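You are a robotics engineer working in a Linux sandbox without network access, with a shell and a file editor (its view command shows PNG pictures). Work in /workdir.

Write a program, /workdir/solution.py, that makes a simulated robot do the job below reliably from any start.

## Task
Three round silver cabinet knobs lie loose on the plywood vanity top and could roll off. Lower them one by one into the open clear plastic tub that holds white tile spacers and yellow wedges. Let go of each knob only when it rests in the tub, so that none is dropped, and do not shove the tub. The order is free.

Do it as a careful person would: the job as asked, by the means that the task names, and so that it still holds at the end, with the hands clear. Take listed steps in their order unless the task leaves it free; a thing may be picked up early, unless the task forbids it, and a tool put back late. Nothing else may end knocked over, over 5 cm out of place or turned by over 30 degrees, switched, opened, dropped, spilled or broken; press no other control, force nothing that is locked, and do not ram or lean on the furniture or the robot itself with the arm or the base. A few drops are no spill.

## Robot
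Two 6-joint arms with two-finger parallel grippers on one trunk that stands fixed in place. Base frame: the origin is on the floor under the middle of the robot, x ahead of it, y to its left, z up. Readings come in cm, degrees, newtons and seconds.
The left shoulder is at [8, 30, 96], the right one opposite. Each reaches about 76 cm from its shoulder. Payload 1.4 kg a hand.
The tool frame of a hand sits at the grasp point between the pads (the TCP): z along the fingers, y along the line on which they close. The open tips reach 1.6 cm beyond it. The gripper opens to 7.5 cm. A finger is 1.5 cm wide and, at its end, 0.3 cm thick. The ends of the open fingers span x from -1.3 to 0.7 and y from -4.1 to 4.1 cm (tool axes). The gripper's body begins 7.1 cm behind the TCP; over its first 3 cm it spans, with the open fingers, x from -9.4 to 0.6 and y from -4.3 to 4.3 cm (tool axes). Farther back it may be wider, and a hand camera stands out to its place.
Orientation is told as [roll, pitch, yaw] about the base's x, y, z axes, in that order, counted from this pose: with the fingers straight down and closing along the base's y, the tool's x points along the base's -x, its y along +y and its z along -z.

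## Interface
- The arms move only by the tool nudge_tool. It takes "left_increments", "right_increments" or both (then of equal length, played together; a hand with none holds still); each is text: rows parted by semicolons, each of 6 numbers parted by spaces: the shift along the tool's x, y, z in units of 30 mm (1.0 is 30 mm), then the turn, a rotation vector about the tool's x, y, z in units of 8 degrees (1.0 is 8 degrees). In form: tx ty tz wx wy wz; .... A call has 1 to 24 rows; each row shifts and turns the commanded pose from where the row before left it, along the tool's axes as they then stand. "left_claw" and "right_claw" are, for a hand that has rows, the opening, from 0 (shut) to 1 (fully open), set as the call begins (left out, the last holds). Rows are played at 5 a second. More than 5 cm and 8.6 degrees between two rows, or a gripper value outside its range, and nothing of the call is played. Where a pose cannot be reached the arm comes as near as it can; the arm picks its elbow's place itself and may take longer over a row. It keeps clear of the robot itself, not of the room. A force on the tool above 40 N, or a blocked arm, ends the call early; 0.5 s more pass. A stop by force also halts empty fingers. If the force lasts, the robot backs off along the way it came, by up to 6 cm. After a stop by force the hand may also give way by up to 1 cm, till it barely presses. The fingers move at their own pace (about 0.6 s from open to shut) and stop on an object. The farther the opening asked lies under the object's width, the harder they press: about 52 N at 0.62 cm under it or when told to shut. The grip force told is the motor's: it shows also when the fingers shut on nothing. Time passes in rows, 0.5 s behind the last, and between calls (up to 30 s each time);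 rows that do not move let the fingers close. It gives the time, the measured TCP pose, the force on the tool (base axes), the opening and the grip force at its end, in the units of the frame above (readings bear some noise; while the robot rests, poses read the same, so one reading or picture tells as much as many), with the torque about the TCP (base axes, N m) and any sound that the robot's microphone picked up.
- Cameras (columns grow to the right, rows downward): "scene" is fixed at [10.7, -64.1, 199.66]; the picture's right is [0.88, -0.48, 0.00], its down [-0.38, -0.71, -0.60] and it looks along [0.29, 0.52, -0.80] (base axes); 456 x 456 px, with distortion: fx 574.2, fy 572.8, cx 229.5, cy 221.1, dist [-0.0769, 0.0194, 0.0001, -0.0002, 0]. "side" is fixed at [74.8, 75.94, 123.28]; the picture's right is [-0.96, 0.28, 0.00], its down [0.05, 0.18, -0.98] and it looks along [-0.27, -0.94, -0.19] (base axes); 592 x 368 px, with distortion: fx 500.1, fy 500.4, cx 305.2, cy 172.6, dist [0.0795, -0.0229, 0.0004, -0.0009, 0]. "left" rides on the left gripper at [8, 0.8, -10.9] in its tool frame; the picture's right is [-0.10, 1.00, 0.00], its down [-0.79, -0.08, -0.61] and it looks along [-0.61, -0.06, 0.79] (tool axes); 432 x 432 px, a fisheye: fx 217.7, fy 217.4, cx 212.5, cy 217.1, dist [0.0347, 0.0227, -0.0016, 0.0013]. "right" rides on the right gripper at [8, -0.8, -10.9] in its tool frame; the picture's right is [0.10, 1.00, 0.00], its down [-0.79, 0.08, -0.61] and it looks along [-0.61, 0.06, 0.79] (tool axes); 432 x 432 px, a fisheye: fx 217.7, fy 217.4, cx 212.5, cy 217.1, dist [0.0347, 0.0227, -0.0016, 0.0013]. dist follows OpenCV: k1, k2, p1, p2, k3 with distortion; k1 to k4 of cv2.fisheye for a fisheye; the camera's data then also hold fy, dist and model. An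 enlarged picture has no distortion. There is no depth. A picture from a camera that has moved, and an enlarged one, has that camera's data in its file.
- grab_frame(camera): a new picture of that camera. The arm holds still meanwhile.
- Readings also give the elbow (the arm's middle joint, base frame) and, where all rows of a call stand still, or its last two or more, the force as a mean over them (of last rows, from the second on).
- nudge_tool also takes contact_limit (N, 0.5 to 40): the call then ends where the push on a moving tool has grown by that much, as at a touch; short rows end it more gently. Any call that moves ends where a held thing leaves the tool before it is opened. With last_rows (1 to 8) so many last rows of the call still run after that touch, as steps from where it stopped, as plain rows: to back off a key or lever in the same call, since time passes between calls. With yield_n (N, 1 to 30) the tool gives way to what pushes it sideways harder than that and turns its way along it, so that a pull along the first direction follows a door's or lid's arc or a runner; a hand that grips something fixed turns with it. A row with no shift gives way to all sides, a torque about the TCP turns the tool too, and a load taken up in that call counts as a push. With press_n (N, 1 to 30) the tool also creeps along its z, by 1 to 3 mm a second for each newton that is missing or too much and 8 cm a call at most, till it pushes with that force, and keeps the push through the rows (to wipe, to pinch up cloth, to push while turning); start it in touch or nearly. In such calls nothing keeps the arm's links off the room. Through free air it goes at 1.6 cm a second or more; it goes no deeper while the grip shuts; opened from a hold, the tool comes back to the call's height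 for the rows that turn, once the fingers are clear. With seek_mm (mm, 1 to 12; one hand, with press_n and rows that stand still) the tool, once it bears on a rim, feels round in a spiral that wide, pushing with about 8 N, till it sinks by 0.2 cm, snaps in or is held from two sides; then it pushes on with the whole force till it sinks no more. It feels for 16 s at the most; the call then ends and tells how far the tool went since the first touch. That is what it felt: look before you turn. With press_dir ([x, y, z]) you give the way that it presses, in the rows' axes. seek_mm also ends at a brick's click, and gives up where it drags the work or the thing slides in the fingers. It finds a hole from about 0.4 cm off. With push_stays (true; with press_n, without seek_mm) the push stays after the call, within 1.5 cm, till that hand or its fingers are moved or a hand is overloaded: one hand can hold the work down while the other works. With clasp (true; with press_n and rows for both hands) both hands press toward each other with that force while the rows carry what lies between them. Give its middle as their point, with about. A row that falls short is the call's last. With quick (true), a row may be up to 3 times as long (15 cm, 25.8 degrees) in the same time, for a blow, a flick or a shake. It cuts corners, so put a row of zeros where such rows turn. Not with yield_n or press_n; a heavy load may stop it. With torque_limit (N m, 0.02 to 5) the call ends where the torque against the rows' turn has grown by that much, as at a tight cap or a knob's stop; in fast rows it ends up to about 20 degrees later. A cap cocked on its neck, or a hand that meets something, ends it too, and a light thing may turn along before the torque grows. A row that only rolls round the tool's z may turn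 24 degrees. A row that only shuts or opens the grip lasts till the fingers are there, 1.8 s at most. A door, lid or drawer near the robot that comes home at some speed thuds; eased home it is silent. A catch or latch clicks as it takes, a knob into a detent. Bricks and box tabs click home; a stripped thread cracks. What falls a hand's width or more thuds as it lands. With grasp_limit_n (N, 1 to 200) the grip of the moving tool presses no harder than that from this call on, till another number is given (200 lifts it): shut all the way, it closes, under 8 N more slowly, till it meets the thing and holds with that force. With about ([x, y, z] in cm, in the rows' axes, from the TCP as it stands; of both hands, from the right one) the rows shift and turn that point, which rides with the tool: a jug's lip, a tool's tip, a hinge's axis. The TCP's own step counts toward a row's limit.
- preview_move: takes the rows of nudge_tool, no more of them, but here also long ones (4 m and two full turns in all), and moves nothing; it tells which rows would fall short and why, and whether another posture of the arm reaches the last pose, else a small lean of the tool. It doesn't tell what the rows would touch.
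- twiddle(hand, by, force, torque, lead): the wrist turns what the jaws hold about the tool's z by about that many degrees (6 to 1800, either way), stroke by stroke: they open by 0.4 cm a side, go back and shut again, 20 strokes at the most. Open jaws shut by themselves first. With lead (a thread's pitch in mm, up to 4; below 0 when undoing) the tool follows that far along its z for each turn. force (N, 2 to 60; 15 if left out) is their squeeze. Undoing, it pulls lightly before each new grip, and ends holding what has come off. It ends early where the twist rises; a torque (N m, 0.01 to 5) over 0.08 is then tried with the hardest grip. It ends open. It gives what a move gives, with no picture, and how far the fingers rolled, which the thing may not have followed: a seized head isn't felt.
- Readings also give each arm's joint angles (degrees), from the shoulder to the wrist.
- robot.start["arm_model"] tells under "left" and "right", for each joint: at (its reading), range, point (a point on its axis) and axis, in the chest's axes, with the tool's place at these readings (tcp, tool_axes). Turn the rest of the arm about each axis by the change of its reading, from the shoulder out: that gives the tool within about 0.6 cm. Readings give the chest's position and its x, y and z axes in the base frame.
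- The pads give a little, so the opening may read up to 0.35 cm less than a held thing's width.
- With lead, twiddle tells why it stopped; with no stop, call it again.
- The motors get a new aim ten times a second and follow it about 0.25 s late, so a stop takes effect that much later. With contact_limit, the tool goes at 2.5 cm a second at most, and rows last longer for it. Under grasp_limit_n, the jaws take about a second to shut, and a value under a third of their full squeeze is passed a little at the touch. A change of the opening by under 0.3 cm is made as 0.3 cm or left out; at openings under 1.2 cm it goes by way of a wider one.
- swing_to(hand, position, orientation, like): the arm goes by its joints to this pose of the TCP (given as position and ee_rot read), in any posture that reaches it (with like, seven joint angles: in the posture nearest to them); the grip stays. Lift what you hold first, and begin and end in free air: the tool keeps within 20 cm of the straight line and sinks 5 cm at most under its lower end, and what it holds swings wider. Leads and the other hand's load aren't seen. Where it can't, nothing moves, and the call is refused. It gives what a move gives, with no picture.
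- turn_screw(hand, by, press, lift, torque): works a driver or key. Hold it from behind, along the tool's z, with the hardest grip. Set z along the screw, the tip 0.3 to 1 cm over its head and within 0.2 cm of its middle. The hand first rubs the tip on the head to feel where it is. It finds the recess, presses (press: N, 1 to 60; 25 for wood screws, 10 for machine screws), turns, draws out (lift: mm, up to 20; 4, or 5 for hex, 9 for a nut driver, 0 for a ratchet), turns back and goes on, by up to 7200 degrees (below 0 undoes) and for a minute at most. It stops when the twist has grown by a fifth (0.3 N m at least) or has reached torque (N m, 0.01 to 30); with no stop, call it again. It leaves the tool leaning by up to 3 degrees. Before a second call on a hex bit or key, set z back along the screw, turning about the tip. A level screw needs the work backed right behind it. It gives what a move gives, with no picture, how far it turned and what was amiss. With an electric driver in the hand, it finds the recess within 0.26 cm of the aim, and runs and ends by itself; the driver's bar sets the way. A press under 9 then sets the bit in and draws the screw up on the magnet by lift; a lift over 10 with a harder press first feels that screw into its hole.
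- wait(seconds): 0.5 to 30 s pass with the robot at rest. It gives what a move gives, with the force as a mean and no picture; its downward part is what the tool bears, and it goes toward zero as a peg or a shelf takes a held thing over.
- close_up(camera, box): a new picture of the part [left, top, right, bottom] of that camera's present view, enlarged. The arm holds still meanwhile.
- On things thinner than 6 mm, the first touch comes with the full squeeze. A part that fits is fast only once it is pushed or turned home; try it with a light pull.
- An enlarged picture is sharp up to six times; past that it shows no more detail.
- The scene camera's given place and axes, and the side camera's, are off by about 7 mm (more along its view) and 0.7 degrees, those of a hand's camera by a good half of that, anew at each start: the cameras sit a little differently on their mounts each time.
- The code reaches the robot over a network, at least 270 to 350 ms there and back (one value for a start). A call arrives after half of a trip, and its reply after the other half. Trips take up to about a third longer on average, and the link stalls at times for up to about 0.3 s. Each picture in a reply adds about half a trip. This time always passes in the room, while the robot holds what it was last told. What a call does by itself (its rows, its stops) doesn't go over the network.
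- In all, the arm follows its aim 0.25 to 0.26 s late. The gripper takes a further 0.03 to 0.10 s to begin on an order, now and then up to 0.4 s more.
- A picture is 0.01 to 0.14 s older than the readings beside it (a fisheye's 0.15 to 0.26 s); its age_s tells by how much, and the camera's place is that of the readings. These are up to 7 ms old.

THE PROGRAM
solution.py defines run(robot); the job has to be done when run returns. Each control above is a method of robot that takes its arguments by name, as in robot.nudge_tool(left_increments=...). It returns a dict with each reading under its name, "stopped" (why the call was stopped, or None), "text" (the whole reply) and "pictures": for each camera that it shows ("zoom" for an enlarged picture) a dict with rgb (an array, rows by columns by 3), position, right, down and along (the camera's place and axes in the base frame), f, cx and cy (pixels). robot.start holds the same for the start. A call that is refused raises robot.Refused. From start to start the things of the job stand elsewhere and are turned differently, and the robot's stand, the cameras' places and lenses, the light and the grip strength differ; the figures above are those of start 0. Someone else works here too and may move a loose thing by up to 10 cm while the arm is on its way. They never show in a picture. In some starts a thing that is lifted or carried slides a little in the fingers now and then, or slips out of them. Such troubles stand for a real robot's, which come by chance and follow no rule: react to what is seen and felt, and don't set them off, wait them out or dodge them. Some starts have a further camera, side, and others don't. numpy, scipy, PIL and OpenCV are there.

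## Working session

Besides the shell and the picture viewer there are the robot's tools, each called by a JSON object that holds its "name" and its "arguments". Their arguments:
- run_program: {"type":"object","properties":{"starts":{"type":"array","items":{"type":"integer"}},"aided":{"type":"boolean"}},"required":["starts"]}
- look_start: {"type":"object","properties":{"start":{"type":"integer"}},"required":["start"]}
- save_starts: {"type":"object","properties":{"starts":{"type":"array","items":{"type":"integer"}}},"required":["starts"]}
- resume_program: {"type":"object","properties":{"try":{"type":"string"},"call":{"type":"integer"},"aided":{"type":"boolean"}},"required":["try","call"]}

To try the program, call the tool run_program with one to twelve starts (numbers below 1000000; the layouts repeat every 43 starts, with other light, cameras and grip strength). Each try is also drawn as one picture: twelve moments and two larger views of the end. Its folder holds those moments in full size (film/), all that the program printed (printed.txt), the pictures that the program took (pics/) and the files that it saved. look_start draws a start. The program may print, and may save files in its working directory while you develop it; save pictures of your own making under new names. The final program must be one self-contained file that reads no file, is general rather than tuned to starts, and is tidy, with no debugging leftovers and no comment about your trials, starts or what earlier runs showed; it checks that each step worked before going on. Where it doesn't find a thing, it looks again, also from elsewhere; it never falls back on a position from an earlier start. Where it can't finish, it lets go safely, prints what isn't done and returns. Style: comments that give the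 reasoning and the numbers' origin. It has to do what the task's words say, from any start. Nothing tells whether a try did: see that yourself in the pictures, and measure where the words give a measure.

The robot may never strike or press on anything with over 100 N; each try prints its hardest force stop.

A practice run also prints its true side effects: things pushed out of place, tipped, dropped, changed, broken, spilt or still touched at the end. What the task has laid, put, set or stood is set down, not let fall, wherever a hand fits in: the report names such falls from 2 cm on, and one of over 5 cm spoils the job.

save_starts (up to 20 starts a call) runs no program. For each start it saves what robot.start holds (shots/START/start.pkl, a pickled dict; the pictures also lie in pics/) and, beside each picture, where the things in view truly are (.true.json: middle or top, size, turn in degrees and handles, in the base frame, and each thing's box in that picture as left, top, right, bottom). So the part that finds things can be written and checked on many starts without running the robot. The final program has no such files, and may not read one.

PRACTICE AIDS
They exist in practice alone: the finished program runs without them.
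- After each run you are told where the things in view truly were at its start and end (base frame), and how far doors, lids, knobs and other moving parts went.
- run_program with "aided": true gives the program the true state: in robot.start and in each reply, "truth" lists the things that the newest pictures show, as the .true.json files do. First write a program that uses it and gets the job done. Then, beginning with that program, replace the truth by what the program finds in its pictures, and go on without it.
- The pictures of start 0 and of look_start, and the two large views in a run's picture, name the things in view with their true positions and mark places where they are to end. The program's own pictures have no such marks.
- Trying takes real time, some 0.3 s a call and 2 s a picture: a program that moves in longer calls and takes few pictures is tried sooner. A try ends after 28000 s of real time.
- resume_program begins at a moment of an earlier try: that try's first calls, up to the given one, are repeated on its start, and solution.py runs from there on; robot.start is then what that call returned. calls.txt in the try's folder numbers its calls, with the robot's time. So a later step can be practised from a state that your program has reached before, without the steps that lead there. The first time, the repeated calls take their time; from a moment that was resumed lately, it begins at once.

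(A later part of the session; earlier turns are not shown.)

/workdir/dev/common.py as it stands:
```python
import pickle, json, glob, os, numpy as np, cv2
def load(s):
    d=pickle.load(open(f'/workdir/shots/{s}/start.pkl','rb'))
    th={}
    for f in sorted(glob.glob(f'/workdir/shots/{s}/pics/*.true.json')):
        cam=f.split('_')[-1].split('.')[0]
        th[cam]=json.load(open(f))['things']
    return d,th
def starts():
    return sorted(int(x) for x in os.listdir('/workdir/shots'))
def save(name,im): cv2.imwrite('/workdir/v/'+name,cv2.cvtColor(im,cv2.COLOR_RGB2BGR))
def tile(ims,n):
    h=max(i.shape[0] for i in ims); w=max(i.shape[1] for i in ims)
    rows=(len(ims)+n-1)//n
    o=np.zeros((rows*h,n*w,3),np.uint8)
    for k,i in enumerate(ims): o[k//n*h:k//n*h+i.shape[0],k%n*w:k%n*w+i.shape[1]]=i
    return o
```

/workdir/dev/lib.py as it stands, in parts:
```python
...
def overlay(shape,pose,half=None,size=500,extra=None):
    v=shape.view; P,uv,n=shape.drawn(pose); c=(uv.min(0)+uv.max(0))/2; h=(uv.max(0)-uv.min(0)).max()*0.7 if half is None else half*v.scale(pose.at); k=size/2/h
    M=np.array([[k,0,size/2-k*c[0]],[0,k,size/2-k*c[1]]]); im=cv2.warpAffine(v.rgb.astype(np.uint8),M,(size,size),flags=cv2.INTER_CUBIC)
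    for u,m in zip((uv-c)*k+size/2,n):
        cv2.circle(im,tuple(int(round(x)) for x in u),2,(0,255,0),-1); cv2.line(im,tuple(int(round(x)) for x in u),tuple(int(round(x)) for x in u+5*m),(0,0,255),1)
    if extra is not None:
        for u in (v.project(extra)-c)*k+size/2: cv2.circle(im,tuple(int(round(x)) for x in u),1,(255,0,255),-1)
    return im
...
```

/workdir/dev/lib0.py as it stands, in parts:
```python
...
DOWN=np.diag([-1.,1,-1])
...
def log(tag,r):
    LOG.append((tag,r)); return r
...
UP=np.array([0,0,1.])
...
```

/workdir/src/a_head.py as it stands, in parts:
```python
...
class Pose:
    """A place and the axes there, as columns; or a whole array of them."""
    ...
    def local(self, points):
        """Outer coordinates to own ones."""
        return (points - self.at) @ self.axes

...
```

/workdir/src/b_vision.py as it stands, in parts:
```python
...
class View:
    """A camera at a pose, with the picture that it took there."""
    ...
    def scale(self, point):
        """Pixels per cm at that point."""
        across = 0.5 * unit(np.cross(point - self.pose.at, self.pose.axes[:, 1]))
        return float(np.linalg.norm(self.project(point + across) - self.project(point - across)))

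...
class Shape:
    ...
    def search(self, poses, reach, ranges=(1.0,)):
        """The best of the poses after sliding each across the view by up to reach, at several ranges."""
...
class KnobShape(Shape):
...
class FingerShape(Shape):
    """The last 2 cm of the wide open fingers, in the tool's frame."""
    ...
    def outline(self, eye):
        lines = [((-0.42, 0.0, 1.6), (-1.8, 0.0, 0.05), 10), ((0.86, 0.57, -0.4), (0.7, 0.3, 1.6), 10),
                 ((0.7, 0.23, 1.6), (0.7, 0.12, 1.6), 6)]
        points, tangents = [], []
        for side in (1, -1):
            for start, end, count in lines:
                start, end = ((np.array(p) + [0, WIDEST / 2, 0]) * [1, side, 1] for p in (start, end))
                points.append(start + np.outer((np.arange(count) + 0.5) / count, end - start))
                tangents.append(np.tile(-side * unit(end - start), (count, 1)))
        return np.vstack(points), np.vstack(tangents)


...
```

```bash
cd /workdir; cat dev/base0.py dev/e4.py dev/vis1.py; cat dev/t4.py dev/t6.py; ls runs/005_start1 runs/005_start1/pics | head -80
```

```text
import numpy as np, cv2, pickle, math
from scipy.spatial.transform import Rotation as Rot
np.set_printoptions(precision=2,suppress=True,linewidth=200)
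DOWN=np.diag([-1.,1,-1])
def rot_of(e): return Rot.from_euler('xyz',e,degrees=True).as_matrix()@DOWN
def euler_of(R): return Rot.from_matrix(R@DOWN).as_euler('xyz',degrees=True)
def tool(head,tilt): return Rot.from_euler('ZY',[head,-tilt],degrees=True).as_matrix()@DOWN
def project(pic,P):
    P=np.atleast_2d(P)-pic['position']
    x,y,z=P@pic['right'],P@pic['down'],P@pic['along']
    d=pic.get('dist'); m=pic.get('model')
    if m=='fisheye':
        r=np.hypot(x,y); t=np.arctan2(r,z)
        td=t*(1+d[0]*t**2+d[1]*t**4+d[2]*t**6+d[3]*t**8)
        u,v=x/r*td,y/r*td
    else:
        u,v=x/z,y/z
        if d is not None:
            r2=u*u+v*v; k=1+d[0]*r2+d[1]*r2**2+d[4]*r2**3
            u,v=u*k+2*d[2]*u*v+d[3]*(r2+2*u*u),v*k+d[2]*(r2+2*v*v)+2*d[3]*u*v
    return np.stack([pic['cx']+pic['f']*u,pic['cy']+pic.get('fy',pic['f'])*v],-1)
LOG=[]
def log(tag,r):
    LOG.append((tag,r)); return r
def dump():
    pickle.dump(LOG,open('log.pkl','wb'))
class Arm:
    def __init__(s,robot,side):
        s.robot=robot; s.side=side; s.take(robot.start); s.cp=s.p.copy(); s.cR=s.R.copy()
    def take(s,r):
        s.r=r; s.p=np.array(r[s.side+'_position']); s.R=rot_of(r[s.side+'_ee_rot']); s.f=np.array(r[s.side+'_force'])
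    def show(s,tag):
        r=s.r; print(tag,s.side,'t',r['clock'],'cmd',s.cp,'err',s.p-s.cp,'rerr',Rot.from_matrix(s.R@s.cR.T).as_rotvec(degrees=True),'F',s.f,'w',r[s.side+'_gripper_width'],r[s.side+'_gripper_force'],r['stopped'],list(r.get('pictures',{})),r[s.side+'_joint angles'])
    def move(s,p,R=None,step=3.,claw=None,still=0,tag='move',**kw):
        p=np.array(p,float); R=s.cR if R is None else R
        rv=Rot.from_matrix(s.cR.T@R).as_rotvec(degrees=True)
        n=max(1,int(np.ceil(max(np.linalg.norm(p-s.cp)/step,np.linalg.norm(rv)/6))))
        rows=[]; Rc=s.cR.copy(); d=(p-s.cp)/n
        for i in range(n):
            rows.append(np.r_[Rc.T@d/3,rv/n/8]); Rc=Rc@Rot.from_rotvec(rv/n,degrees=True).as_matrix()
        rows+=[np.zeros(6)]*still
        while rows:
            a={s.side+'_increments':'; '.join(' '.join('%.5f'%v for v in r) for r in rows[:24])}; rows=rows[24:]
            if claw is not None: a[s.side+'_claw']=claw
            r=s.robot.nudge_tool(**a,**kw); s.take(r); log(tag,r)
            if r['stopped']: break
        s.cp=p; s.cR=R; s.show(tag); return r
def run(robot):
    try: run2(robot)
    finally: dump()
CORNER=np.array([0.7,0,1.6])
def zoomv(robot,cam,v,P,half,tag):
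    u,w=v.project(P); W,H=v.size
    u=np.clip(u,half,W-half); w=np.clip(w,half,H-half)
    r=robot.close_up(camera=cam,box=[int(u-half),int(w-half),int(u+half),int(w+half)]); log(tag,r); return View(r['pictures']['zoom']),r
def tr(r):
    return [(t['name'][:5],t['centre'],t['tilt']) for t in r['truth'] if 'knob' in t['name'] or 'tub' in t['name']]
def settle(L,p,n=3,tol=0.12):
    for i in range(n):
        if np.linalg.norm(np.array(p)-L.p)<tol: break
        L.move(L.cp+0.8*(np.array(p)-L.p),tag='corr')
def handview(L,st):
    v=View(st['pictures'][L.side]); p0=np.array(st[L.side+'_position']); R0=rot_of(st[L.side+'_ee_rot'])
    v.eye=L.p+L.R@(R0.T@(v.eye-p0)-L.shift); v.axes=L.R@R0.T@v.axes; return v
def look(robot,L,st,K,half=55):
    v,r=zoomv(robot,L.side,handview(L,st),K+UP*1.2,half,'knob hand'); v.eye=v.eye-L.R@L.shift
    sc,f=search_knob(v,K,UP,2.5*v.px_per_cm(K),[0.88,0.94,1,1.06,1.12]); f,a,q,res,w=fit_knob(v,f,UP)
    ax=np.cross(a,UP); E=Rot.from_rotvec(ax).as_matrix(); tip=L.p+L.R@CORNER
    rel=E@(tip-f); fw=unit(L.R[:,2]*[1,1,0])
    print('   LOOK sc %.2f q %.2f'%(sc,q),'foot',f,'axis',np.degrees(a[:2]),'tip fwd %.2f lat %.2f h %.2f'%(rel@fw,rel@np.cross(UP,fw),rel[2]),tr(r))
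    return f,rel
def run2(robot):
    st=robot.start; log('start',st); P=st['pictures']
    L=Arm(robot,'left'); L.shift=np.zeros(3)
    v,r=zoomv(robot,'left',handview(L,st),L.p+L.R@[0,0,0.5],78,'fingers')
    L.shift,sc,_,_=fit_fingers(v,L.p,L.R,7.5); print('shift',L.shift,sc)
    ks=[np.array(t['centre'])-[0,0,1.2] for t in st['truth'] if 'knob' in t['name']]
    K=min(ks,key=lambda k:np.hypot(k[0]-6,k[1]-30)); rad=np.hypot(K[0]-6,K[1]-30); head=np.degrees(np.arctan2(K[1]-30,K[0]-6))
    tilt=20 if rad<45 else 40
    T=tool(head,tilt); fw=unit(T[:,2]*[1,1,0]); print(K,head,tilt)
    L.move(L.cp+[0,0,11])
    L.move(K+[0,0,7]-T@CORNER,T,claw=0.65)
    L.move(K+[0,0,4]-T@CORNER,T)
    r=log('hand',robot.grab_frame(camera='left'))
    K=min([np.array(t['centre'])-[0,0,1.2] for t in r['truth'] if 'knob' in t['name']],key=lambda k:np.linalg.norm(k-K))
    L.move(K+[0,0,3.5]-T@CORNER,T)
    for h,f0 in [(1.7,0),(0.9,0),(0.1,0)]:
        for it in range(2):
            K,rel=look(robot,L,st,K); d=UP*h+f0*fw-rel
            if np.linalg.norm(d)<0.15: break
            G=L.p+d; L.move(L.cp+d,step=1); settle(L,G,2)
        L.move(L.cp,claw=0,still=1,grasp_limit_n=12)
        K,rel=look(robot,L,st,K)
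        r=L.move(L.cp+[0,0,2.0],step=0.7)
        if r['stopped']: L.cp=L.p.copy(); L.cR=L.R.copy(); look(robot,L,st,K)
        else:
            r=L.move(L.cp,still=8); look(robot,L,st,K+[0,0,1.5])
            if r['stopped']: L.cp=L.p.copy(); L.cR=L.R.copy()
            else: L.move(L.cp-[0,0,2.0],step=0.7)
        L.move(L.cp,claw=0.65)
def finger_edges(opening):
    pts=[];tan=[]
    for s in (1,-1):
        y=s*opening/2
        for a,b,n in [((-0.42,y+s*TH[2],1.6),(-1.8,y+s*TH[3],0.05),10),((0.7,y+s*TH[0],1.6),(0.86,y+s*TH[1],-0.4),10),((0.7,y+s*0.12,1.6),(0.7,y+s*0.23,1.6),6)]:
            a=np.array(a);b=np.array(b); t=(np.arange(n)+.5)/n
            pts.append(a+np.outer(t,b-a)); tan.append(np.tile(unit(b-a),(n,1)))
    inside=np.vstack([np.tile([0.5,s*(opening/2+0.2),0.6],(26,1)) for s in (1,-1)])
    return np.vstack(pts),np.vstack(tan),inside
TH=[0.3,0.57,0,0]
def fit_fingers(view,p,R,opening):
    P,T,I=finger_edges(opening); P=p+P@R.T; T=T@R.T; I=p+I@R.T
    s=view.px_per_cm(p); lum=np.log(view.rgb.astype(np.float32).max(2)+12)
    def grad(sig):
        g=cv2.GaussianBlur(lum,(0,0),sig); return np.dstack([cv2.Sobel(g,-1,1,0),cv2.Sobel(g,-1,0,1)])*sig/8
    def nrm(Q):
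        uv,n=normals(view,Q,T); return uv,n*np.sign(((uv-view.project(I+Q-P))*n).sum(1))[:,None]
    g=grad(max(1,0.06*s)); best=(-1,)
    o=np.arange(-1.2*s,1.2*s,0.06*s); O=np.stack(np.meshgrid(o,o),-1).reshape(-1,2); mid=P.mean(0)
    for k in np.arange(0.9,1.11,0.02):
        m=view.eye+(mid-view.eye)*k; uv,n=nrm(P+m-mid); e=np.maximum((sample(g,uv[None]+O[:,None])*n).sum(-1),0)
        sc=(e/(e+0.15)).mean(1); i=sc.argmax()
        if sc[i]>best[0]: best=(sc[i],view.eye+view.rays(view.project(m)+O[i])*np.linalg.norm(m-view.eye)-mid)
    sh=best[1]; g=grad(max(0.7,0.02*s))
    for reach in (0.15,0.1,0.08):
        uv,n=nrm(P+sh); Rr=max(1.5,reach*s); off=np.linspace(-Rr,Rr,25)
        e=np.maximum((sample(g,uv[:,None]+off[None,:,None]*n[:,None])*n[:,None]).sum(-1),0)**4+1e-12; d=(e*off).sum(1)/e.sum(1)
        J=np.array([((view.project(P+sh+1e-3*m)-uv)*n).sum(1)/1e-3 for m in np.eye(3)]).T; x=np.zeros(3)
        for it in range(4):
            w=1/(1+((d-J@x)/(0.4*Rr))**2); x=np.linalg.solve(J.T@(J*w[:,None]),J.T@(w*d))
        sh=sh+x
    return R.T@sh,best[0],(d-J@x)/s,view.project(P+sh)
from lib import *
import p0,time
np.set_printoptions(precision=2,suppress=True,linewidth=200)
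ims=[]
for s in starts():
    d,W=p0.world(s); v=View(d['pictures']['scene']); t0=time.time()
    tub,sc=rough_tub(v); box,sb=find_box(v); C=knob_candidates(v)
    S=TubShape(v); fits=[S.fit(tub@Pose([0,0,0],turned('Z',a)),(1.0,0.6,0.4,0.3),1.0,0.7,8) for a in (0,90,180,270)]
    tub,q=max(fits,key=lambda f:f[1]); ims.append(overlay(S,tub,10,360))
    lev=v.pose.at+(tub.at-v.pose.at)*(TOP-v.pose.at[2])/(tub.at[2]-v.pose.at[2])
    e=lev[:2]-W['tub']; dy=(bearing(tub.axes[:,0])-W['yaw']+180)%360-180
    hits=[(i,round(float(c[1]),2)) for i,c in enumerate(C) if min(np.linalg.norm(c[0].at[:2]-k[:2]-e) for k in W['knobs'])<1.8]
    fp=[round(float(c[1]),2) for i,c in enumerate(C) if i not in [h[0] for h in hits]][:4]
    print(s,'tub',e,'z %.1f'%tub.at[2],'%.0f sc %.2f'%(dy,sc),np.array([f[1] for f in fits]),'box',box.at[:2]-W['jar']-e,'%.0f sc %.2f'%(bearing(box.axes[:,0]),sb),hits,len(C),fp,'%.1f'%(time.time()-t0),v.pose.at[1].round())
save('a.png',tile(ims,5))
from lib import *
ims=[]
def fit_tub(v,tub,tilt=3):
    S=TubShape(v); fits=[S.fit(tub@Pose([0,0,0],turned('Z',a)),(1.2,0.8,0.5,0.3,0.15,0.1),2.0,tilt,10) for a in (0,90,180,270)]
    t,q=max(fits,key=lambda f:f[1]); return S,t,np.array([f[1] for f in fits])
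L=pickle.load(open('/workdir/runs/002_start0/log.pkl','rb'))
Z=[r for t,r in L if 'zoom' in r.get('pictures',{})]
for i in (1,2):
    v=View(Z[i]['pictures']['zoom']); tub,sc=rough_tub(v); S,t,q=fit_tub(v,tub,0.7); print(t.at,bearing(t.axes[:,0]),np.degrees(t.axes[:2,2]),sc,q)
    ims.append(overlay(S,t,10,900,np.vstack([rim(t),rim(t,TUB_LIP),rim(t,0.9,0)])))
save('b.png',tile(ims,2)); ims=[]
for run in ('003_start0','004_start0'):
  for tag,r in pickle.load(open(f'/workdir/runs/{run}/log.pkl','rb')):
    if 'left' in r.get('pictures',{}) and tag!='start':
        v=View(r['pictures']['left']); T=[x for x in r['truth'] if 'tub' in x['name']]
        if not T or np.linalg.norm(v.pose.at-T[0]['centre'])>24: continue
        T=T[0]; tub,sc=rough_tub(v); S,t,q=fit_tub(v,tub)
        print(run,'eye',v.pose.at,'rough',tub.at[:2]-T['centre'][:2],'%.0f %.2f'%((bearing(tub.axes[:,0])-T['yaw']+90)%180-90,sc),'fit',t.at-T['centre']+[0,0,3.9],'%.1f'%((bearing(t.axes[:,0])-T['yaw']+180)%360-180),np.degrees(t.axes[:2,2]),q)
        ims.append(overlay(S,t,11,450,np.vstack([rim(t),rim(t,TUB_LIP)])))
save('a.png',tile(ims,4))
runs/005_start1:
calls.txt
film
film.png
log.pkl
pics
printed.txt
solution.py

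runs/005_start1/pics:
000_left.json
000_left.png
000_right.json
000_right.png
000_scene.json
000_scene.png
000_side.json
000_side.png
001_zoom.json
001_zoom.png
006_left.json
006_left.png
008_zoom.json
008_zoom.png
013_zoom.json
013_zoom.png
016_zoom.json
016_zoom.png
020_zoom.json
020_zoom.png
024_zoom.json
024_zoom.png
029_zoom.json
029_zoom.png
034_zoom.json
034_zoom.png
037_zoom.json
037_zoom.png
041_zoom.json
041_zoom.png
045_zoom.json
045_zoom.png
047_zoom.json
047_zoom.png
051_zoom.json
051_zoom.png
```

View /workdir/start0/pics/000_scene.png

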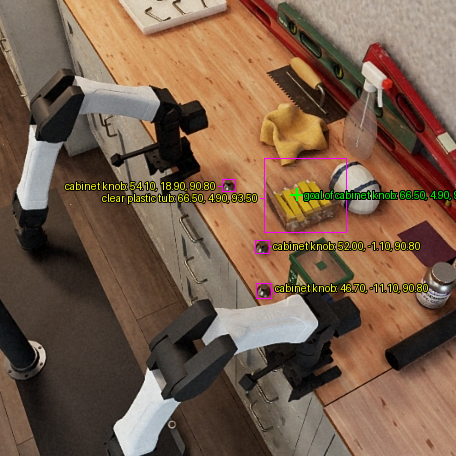

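```bash
cd /workdir; cat dev/vis0.py; cat dev/t3.py
```

```text
UP=np.array([0,0,1.])
def unit(v): return v/np.linalg.norm(v,axis=-1,keepdims=True)
class View:
    def __init__(self, picture):
        self.rgb = np.asarray(picture["rgb"])
        self.eye = np.array(picture["position"], float)
        self.axes = Rot.from_matrix(np.array([picture[k] for k in ("right", "down", "along")], float).T).as_matrix()
        self.focal = np.array([picture["f"], picture.get("fy", picture["f"])], float)
        self.centre = np.array([picture["cx"], picture["cy"]], float)
        self.fisheye = picture.get("model") == "fisheye"
        dist = picture.get("dist")
        self.dist = np.zeros(4) if dist is None else np.array(dist[:4] if self.fisheye else [dist[0], dist[1], dist[4], 0], float)
        self.size = np.array(self.rgb.shape[1::-1])
        self._grad=None
    def _stretch(self, t):
        s = t * t
        k = self.dist
        return 1 + s * (k[0] + s * (k[1] + s * (k[2] + s * k[3])))
    def project(self, points):
        c = (np.asarray(points, float) - self.eye) @ self.axes
        r = np.hypot(c[..., 0], c[..., 1]) + 1e-9
        t = np.arctan2(r, c[..., 2]) if self.fisheye else r / np.maximum(c[..., 2], 1e-3)
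        return self.centre + self.focal * c[..., :2] * (t * self._stretch(np.minimum(t, 1.5)) / r)[..., None]
    def rays(self, pixels):
        d = (np.asarray(pixels, float) - self.centre) / self.focal
        r = np.linalg.norm(d, axis=-1) + 1e-9
        t = r
        for _ in range(8):
            t = r / self._stretch(t)
        a = t if self.fisheye else np.arctan(t)
        return np.concatenate([d * (np.sin(a) / r)[..., None], np.cos(a)[..., None]], -1) @ self.axes.T
    def on_level(self, pixels, z):
        d = self.rays(pixels)
        return self.eye + d * ((z - self.eye[2]) / np.minimum(d[..., 2], -0.02))[..., None]
    def px_per_cm(self, point):
        side=unit(np.cross(point-self.eye,UP))
        return float(np.linalg.norm(self.project(point+0.5*side)-self.project(point-0.5*side)))
    def gradients(self,sigma):
        lab=cv2.cvtColor(self.rgb.astype(np.float32)/255,cv2.COLOR_RGB2Lab)*np.float32([1,1.5,1.5])
        lab=cv2.GaussianBlur(lab,(0,0),sigma)
        return cv2.Sobel(lab,-1,1,0,scale=sigma/8),cv2.Sobel(lab,-1,0,1,scale=sigma/8)
def sample(img,uv):
    uv=np.asarray(uv,np.float32); m=uv.reshape(-1,uv.shape[-2],2)
    o=cv2.remap(img,m,None,cv2.INTER_LINEAR)
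    return o.reshape(uv.shape[:-1]+img.shape[2:])
PROFILE=np.array([(1.35,0),(1.58,0.4),(1.38,0.8),(0.595,1.2),(0.595,2.2),(0.79,2.5)])
def knob_edges(elev,profile=None):
    """Local frame: z axis, x toward the camera."""
    pr=PROFILE if profile is None else profile
    pr=np.vstack([pr,[0,pr[-1,1]]])
    v=np.array([math.cos(elev),0,math.sin(elev)])
    seg=np.diff(pr,axis=0); nr,nz=seg[:,1],-seg[:,0]
    pts=[];tan=[]
    for i,(r,h) in enumerate(pr[:-1]):
        phi=np.linspace(-np.pi,np.pi,int(r*20)+8,endpoint=False)+0.05
        vis=lambda k: nr[k]*np.cos(phi)*v[0]+nz[k]*v[2]>0
        above=vis(i); below=vis(i-1) if i else np.zeros(len(phi),bool)
        keep={0:above&(np.cos(phi)>0.5),1:above,2:above&~below,3:above,4:above&False,5:above}[i]
        phi=phi[keep]
        pts.append(np.c_[r*np.cos(phi),r*np.sin(phi),0*phi+h]); tan.append(np.c_[-np.sin(phi),np.cos(phi),0*phi])
    for k in (1,2,3,4):
        c=-nz[k]*v[2]/(nr[k]*v[0])
        if abs(c)<0.95:
            n=max(1,int(np.linalg.norm(seg[k])/0.18))
            for s in (1,-1):
                e=np.array([c,s*math.sqrt(1-c*c),0]); rh=pr[k]+np.outer((np.arange(n)+.5)/n,seg[k])
                pts.append(np.outer(rh[:,0],e)+np.outer(rh[:,1],UP)); tan.append(np.tile(unit(seg[k,0]*e+seg[k,1]*UP),(n,1)))
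    pts=np.vstack(pts); tan=np.vstack(tan)
    hidden=np.zeros(len(pts),bool)
    for h in np.linspace(1.2,2.5,14):
        t=(h-pts[:,2])/max(v[2],0.05)
        hidden|=(t>0.05)&(np.hypot(pts[:,0]+t*v[0],pts[:,1])<np.interp(h,pr[3:6,1],pr[3:6,0])-0.01)
    return pts[~hidden],tan[~hidden]
def knob_outline(view,foot,axis,profile=None):
    v=unit(view.eye-foot-axis*1.0); s=float(v@axis); x=unit(v-s*axis); F=np.array([x,np.cross(axis,x),axis])
    p,t=knob_edges(math.asin(s),profile)
    return foot+p@F,t@F
def normals(view,P,T):
    uv=view.project(P); d=unit(view.project(P+0.02*T)-uv); return uv,np.c_[-d[:,1],d[:,0]]
def edge_strength(g,uv,n):
    d=sample(g[0],uv)*n[...,0:1]+sample(g[1],uv)*n[...,1:2]
    return np.linalg.norm(d,axis=-1)
def fit_knob(view,foot,axis,profile=None,free_axis=True,reaches=(0.3,0.2,0.12,0.08,0.08)):
    s=view.px_per_cm(foot); g=view.gradients(max(0.8,s*0.025))
    foot=np.array(foot,float); axis0=axis=np.array(axis,float)
    for reach in reaches:
        P,T=knob_outline(view,foot,axis,profile); uv,n=normals(view,P,T)
        R=max(reach*s,1.5); off=np.linspace(-R,R,25)
        e=edge_strength(g,uv[:,None]+off[None,:,None]*n[:,None],n[:,None])
        k=(e*np.exp(-0.5*(off/R)**2*2)).argmax(1); 
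        near=np.abs(off[None]-off[k][:,None])<=max(1.0,R/12*1.01)
        wgt=near*e**4+1e-9
        d=(wgt*off).sum(1)/wgt.sum(1); st=e[np.arange(len(k)),k]; w0=st/(st+2)
        a=unit(np.cross(axis,view.eye-foot)); b=np.cross(axis,a); mid=foot+axis
        moves=[np.eye(3)[i]+0*P for i in range(3)]+[np.cross(a,P-mid),np.cross(b,P-mid)]
        J=np.array([((view.project(P+1e-3*m)-uv)*n).sum(1)/1e-3 for m in moves]).T
        x=np.zeros(5); prior=np.diag([1e-3]*3+[30 if free_axis else 1e9]*2)
        for it in range(5):
            r=d-J@x; w=w0/(1+(r/max(0.5,R*(0.5 if it<2 else 0.25)))**2)
            x=np.linalg.solve(J.T@(J*w[:,None])+prior,J.T@(w*d))
        axis=Rot.from_rotvec(x[3]*a+x[4]*b).apply(axis); foot=mid+x[:3]-axis
    r=d-J@x
    return foot,axis,float(np.mean(w0*(np.abs(r)<max(0.8,0.035*s)))),r,w
def draw_knob(view,foot,axis,scale=3,half=2.3,profile=None):
    s=view.px_per_cm(foot); c=view.project(foot+axis*1.1); h=half*s; k=300/h
    M=np.array([[k,0,300-k*c[0]],[0,k,300-k*c[1]]]); im=cv2.warpAffine(view.rgb,M,(600,600),flags=cv2.INTER_CUBIC)
    P,T=knob_outline(view,foot,axis,profile)
    for u in (view.project(P)-c)*k+300: cv2.circle(im,(int(round(u[0])),int(round(u[1]))),2,(0,255,0),-1)
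    return im
def search_knob(view,foot,axis,reach_px,ranges):
    s=view.px_per_cm(foot); g=view.gradients(max(1,s*0.06)); best=(-1,)
    step=max(1,s*0.07); o=np.arange(-reach_px,reach_px+.1,step); O=np.stack(np.meshgrid(o,o),-1).reshape(-1,2)
    for k in ranges:
        f=view.eye+(foot+axis-view.eye)*k-axis
        uv,n=normals(view,*knob_outline(view,f,axis)); t=np.c_[n[:,1],-n[:,0]]
        U=uv[None]+O[:,None]; gx,gy=sample(g[0],U),sample(g[1],U)
        en=np.linalg.norm(gx*n[:,0:1]+gy*n[:,1:2],axis=-1); et=np.linalg.norm(gx*t[:,0:1]+gy*t[:,1:2],axis=-1)
        sc=(np.maximum(en-et,0)/(en+2)).mean(1); i=sc.argmax()
        if sc[i]>best[0]: best=(sc[i],view.eye+view.rays(view.project(f+axis)+O[i])*np.linalg.norm(f+axis-view.eye)-axis)
    return best
from common import *
from lib0 import *
import p0
def tints(rgb):
    l=np.log(rgb.astype(np.float32)+10); return np.dstack([l[...,0]-l[...,1],l[...,1]-l[...,2],l[...,1]])
xs=np.arange(32,78,.25); ys=np.arange(-38,46,.25)
G=np.stack(np.meshgrid(xs,ys,indexing='ij'),-1)
ims=[];ims2=[];ims3=[]
for s in starts():
    d,W=p0.world(s); v=View(d['pictures']['scene']); T=tints(v.rgb)
    def ortho(img,z): return sample(img,v.project(np.dstack([G,G[...,:1]*0+z])))
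    o=ortho(T,89.6); m=(G[...,0]>46)&(G[...,0]<70)&(abs(G[...,1]-8)<26)
    wood=np.median(o[m],0); 
    t=ortho(T,92.3)-wood; mt=np.linalg.norm(G-W['tub'],axis=-1)<3.5
    yl=t[mt]; yl=yl[yl[:,1]>np.percentile(yl[:,1],40)]
    j=ortho(T,106.2)-wood; mj=np.abs(G-W['jar']).max(-1)<7; jl=j[mj]; jl=jl[jl[:,0]<np.percentile(jl[:,0],15)]
    k=ortho(T,90.4)-wood; 
    kk=np.vstack([k[np.linalg.norm(G-K[:2],axis=-1)<2.6] for K in W['knobs']]); kk=kk[kk[:,0]<np.percentile(kk[:,0],35)]
    print(s,'wood',wood,'mad',np.median(abs(o[m]-wood),0),'wedge',np.median(yl,0),'lid',np.median(jl,0),'knob',np.median(kk,0))
    f=lambda a: np.clip(a*255,0,255).astype(np.uint8)[::-1,::-1]
    ims.append(f((t[...,1]-1.5*t[...,0])/1.5)); ims2.append(f((-j[...,0]+0*j[...,1]))); ims3.append(f(-k[...,0]*2))
for n,I in (('a',ims),('b',ims2),('c',ims3)): save(n+'.png',tile([np.dstack([i]*3) for i in I],5))
```

```bash
cd /workdir/dev; cat > t7.py <<'E'
from lib import *
import time
def toolpose(r,side): return Pose(r[side+'_position'],Rotation.from_euler('xyz',r[side+'_ee_rot'],degrees=True).as_matrix()@DOWN)
ims=[]
for run in ('005_start1','005_start18'):
    L=pickle.load(open(f'/workdir/runs/{run}/log.pkl','rb')); st=L[0][1]
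    T0=toolpose(st,'left')
    v=View(L[1][1]['pictures']['zoom']); S=FingerShape(v); t0=time.time()
    p,sc=S.search([T0],1.2,np.arange(0.9,1.11,0.02)); f,q=S.fit(p,(0.15,0.1,0.08),1.0,0.01,0.01)
    print(run,'fingers',T0.local(p.at),T0.local(f.at),sc,q,time.time()-t0); ims.append(overlay(S,f,None,480))
    print(open(f'/workdir/runs/{run}/printed.txt').read()[:100])
    for tag,r in L:
        if tag=='knob hand':
            v=View(r['pictures']['zoom']); S=KnobShape(v)
            K=[np.array(t['centre'])-UP*1.2 for t in r['truth'] if 'knob' in t['name']]
            if not K: print('none'); continue
            K=min(K,key=lambda k:np.linalg.norm(k-v.pose.at)); t0=time.time()
            p,sc=S.search([Pose(K,np.eye(3))],2.5,[0.88,0.94,1,1.06,1.12]); f,q=S.fit(p,(0.3,0.2,0.12,0.08,0.08),1.0,6,0.01)
            print('  sc %.2f q %.2f'%(sc,q),f.at-K,np.degrees(f.axes[:2,2]),'%.2f'%(time.time()-t0), '%.1f'%v.scale(K)); ims.append(overlay(S,f,2.4,320))
save('a.png',tile([cv2.resize(i,(320,320)) for i in ims],6))
E
python t7.py; grep LOOK ../runs/005_start1/printed.txt | cut -c1-130
```

```text
005_start1 fingers [-0.77 -0.16  0.51] [-0.8  -0.22  0.5 ] 0.16970691 0.14686235785484314 0.030327796936035156
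shift [ 0.11 -0.14 -0.45] 0.7278544863197461
[47.3 20.5 89.6] -12.954082112076291 20
move left t 2.0
  sc 0.62 q 0.73 [-0.61 -0.3   0.54] [0.37 0.96] 0.26 46.8
  sc 0.58 q 0.71 [-0.28 -0.33  0.23] [-0.35  0.88] 0.26 52.4
  sc 0.59 q 0.73 [-0.26 -0.36  0.12] [-0.58  0.63] 0.23 52.3
  sc 0.65 q 0.71 [-0.26 -0.33  0.24] [-0.42  0.67] 0.24 52.0
  sc 0.60 q 0.72 [-0.23 -0.35  0.1 ] [-0.4   1.03] 0.22 52.2
  sc 0.52 q 0.71 [-0.23 -0.31  0.16] [-0.67  0.98] 0.27 55.5
  sc 0.55 q 0.71 [-0.24 -0.26  0.15] [-0.56  0.55] 0.26 54.5
  sc 0.59 q 0.70 [-0.32 -0.29  0.17] [-0.48  0.64] 0.24 54.0
  sc 0.55 q 0.70 [-0.3  -0.37  0.12] [-0.4   1.06] 0.24 52.6
  sc 0.54 q 0.75 [-0.26 -0.27  0.12] [-0.48  0.88] 0.25 56.8
  sc 0.50 q 0.73 [-0.46 -0.12  0.2 ] [0.23 0.27] 0.24 57.0
  sc 0.51 q 0.73 [-0.22 -0.28  0.24] [0.53 0.72] 0.22 57.2
005_start18 fingers [-0.06  0.72 -1.06] [ 0.01  0.74 -1.23] 0.1390089 0.1467544436454773 0.024714946746826172
shift [-0.59 -0.13  0.12] 0.7284992150472848
[48.8 29.8 89.6] -0.2677353387022084 20
move left t 2.0
  sc 0.60 q 0.67 [ 0.89 -0.09  0.22] [-2.17 -0.81] 0.20 47.5
  sc 0.59 q 0.72 [ 0.87 -0.22  0.21] [-2.63 -0.7 ] 0.21 51.7
  sc 0.56 q 0.67 [ 0.51 -0.15  0.3 ] [-0.68 -0.5 ] 0.21 53.2
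  sc 0.60 q 0.72 [ 0.86 -0.19  0.17] [-2.39 -0.71] 0.22 53.2
  sc 0.57 q 0.68 [ 0.82 -0.19  0.12] [-2.69 -0.79] 0.22 53.5
  sc 0.56 q 0.72 [ 0.76 -0.15  0.15] [-2.82 -1.02] 0.23 54.7
  sc 0.52 q 0.68 [ 0.79 -0.19  0.1 ] [-2.54 -0.13] 0.22 54.7
  sc 0.55 q 0.66 [ 0.84 -0.21  0.15] [-2.06 -0.47] 0.22 54.8
  sc 0.55 q 0.72 [ 0.76 -0.16  0.15] [-2.85 -1.  ] 0.22 54.9
  sc 0.55 q 0.73 [ 0.61 -0.2   0.22] [-2.64 -1.09] 0.24 56.7
  sc 0.50 q 0.70 [ 0.61 -0.21  0.21] [-2.33 -1.23] 0.23 56.8
  sc 0.50 q 0.71 [ 0.71 -0.18  0.2 ] [-2.01 -1.09] 0.23 56.4
   LOOK sc 0.63 q 0.72 foot [47.26 20.19 89.5 ] axis [-0.21  1.17] tip fwd 0.15 lat 0.14 h 4.08 [('cabin', [56.1, 27.4, 90.8], 0),
   LOOK sc 0.58 q 0.65 foot [47.27 20.26 89.48] axis [-0.49  1.11] tip fwd -0.15 lat 0.11 h 1.57 [('cabin', [56.1, 27.4, 90.8], 0)
   LOOK sc 0.59 q 0.71 foot [47.31 20.22 89.45] axis [-0.79  0.76] tip fwd -0.01 lat 0.04 h 1.83 [('cabin', [56.1, 27.4, 90.8], 0)
   LOOK sc 0.63 q 0.72 foot [47.31 20.05 91.07] axis [-0.5   0.79] tip fwd -0.02 lat 0.04 h 1.84 [('cabin', [56.1, 27.4, 90.8], 0)
   LOOK sc 0.59 q 0.66 foot [47.35 20.02 89.42] axis [-0.48  1.25] tip fwd -0.07 lat 0.03 h 1.90 [('cabin', [56.1, 27.4, 90.8], 0)
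   LOOK sc 0.53 q 0.66 foot [47.33 20.07 89.5 ] axis [-0.8   1.14] tip fwd -0.12 lat 0.01 h 0.49 [('cabin', [56.1, 27.4, 90.8], 0)
   LOOK sc 0.55 q 0.66 foot [47.34 20.01 89.48] axis [-0.78  0.74] tip fwd 0.01 lat 0.04 h 1.02 [('cabin', [56.1, 27.4, 90.8], 0),
   LOOK sc 0.59 q 0.67 foot [47.35 19.99 91.3 ] axis [-0.55  0.75] tip fwd 0.03 lat -0.00 h 1.00 [('cabin', [56.1, 27.4, 90.8], 0)
   LOOK sc 0.55 q 0.64 foot [47.64 20.02 89.47] axis [-0.26  1.24] tip fwd -0.09 lat -0.08 h 1.51 [('cabin', [56.1, 27.4, 90.8], 0
   LOOK sc 0.53 q 0.68 foot [47.7  20.11 89.46] axis [-0.59  1.11] tip fwd 0.01 lat -0.09 h 0.14 [('cabin', [56.1, 27.4, 90.8], 0)
   LOOK sc 0.50 q 0.69 foot [47.56 19.89 89.45] axis [-0.5   1.12] tip fwd 0.12 lat 0.02 h 0.13 [('cabin', [56.1, 27.4, 90.8], 0),
   LOOK sc 0.52 q 0.72 foot [47.15 19.9  90.35] axis [0.73 0.89] tip fwd -0.01 lat 0.04 h 0.16 [('cabin', [56.1, 27.4, 90.8], 0), 
```

```bash
cd /workdir/dev; sed -i 's/tangents.append(np.tile(-side \* unit(end - start), (count, 1)))/tangents.append(np.tile(side * unit(end - start), (count, 1)))/' ../src/b_vision.py; python t7.py | grep -A1 fingers
```

```text
005_start1 fingers [ 0.02 -0.15 -0.35] [ 0.11 -0.14 -0.45] 0.61450887 0.6179721355438232 0.03228306770324707
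shift [ 0.11 -0.14 -0.45] 0.7278544863197461
--
005_start18 fingers [-0.66 -0.15  0.23] [-0.6  -0.13  0.11] 0.60549873 0.6598421335220337 0.02569293975830078
shift [-0.59 -0.13  0.12] 0.7284992150472848
```

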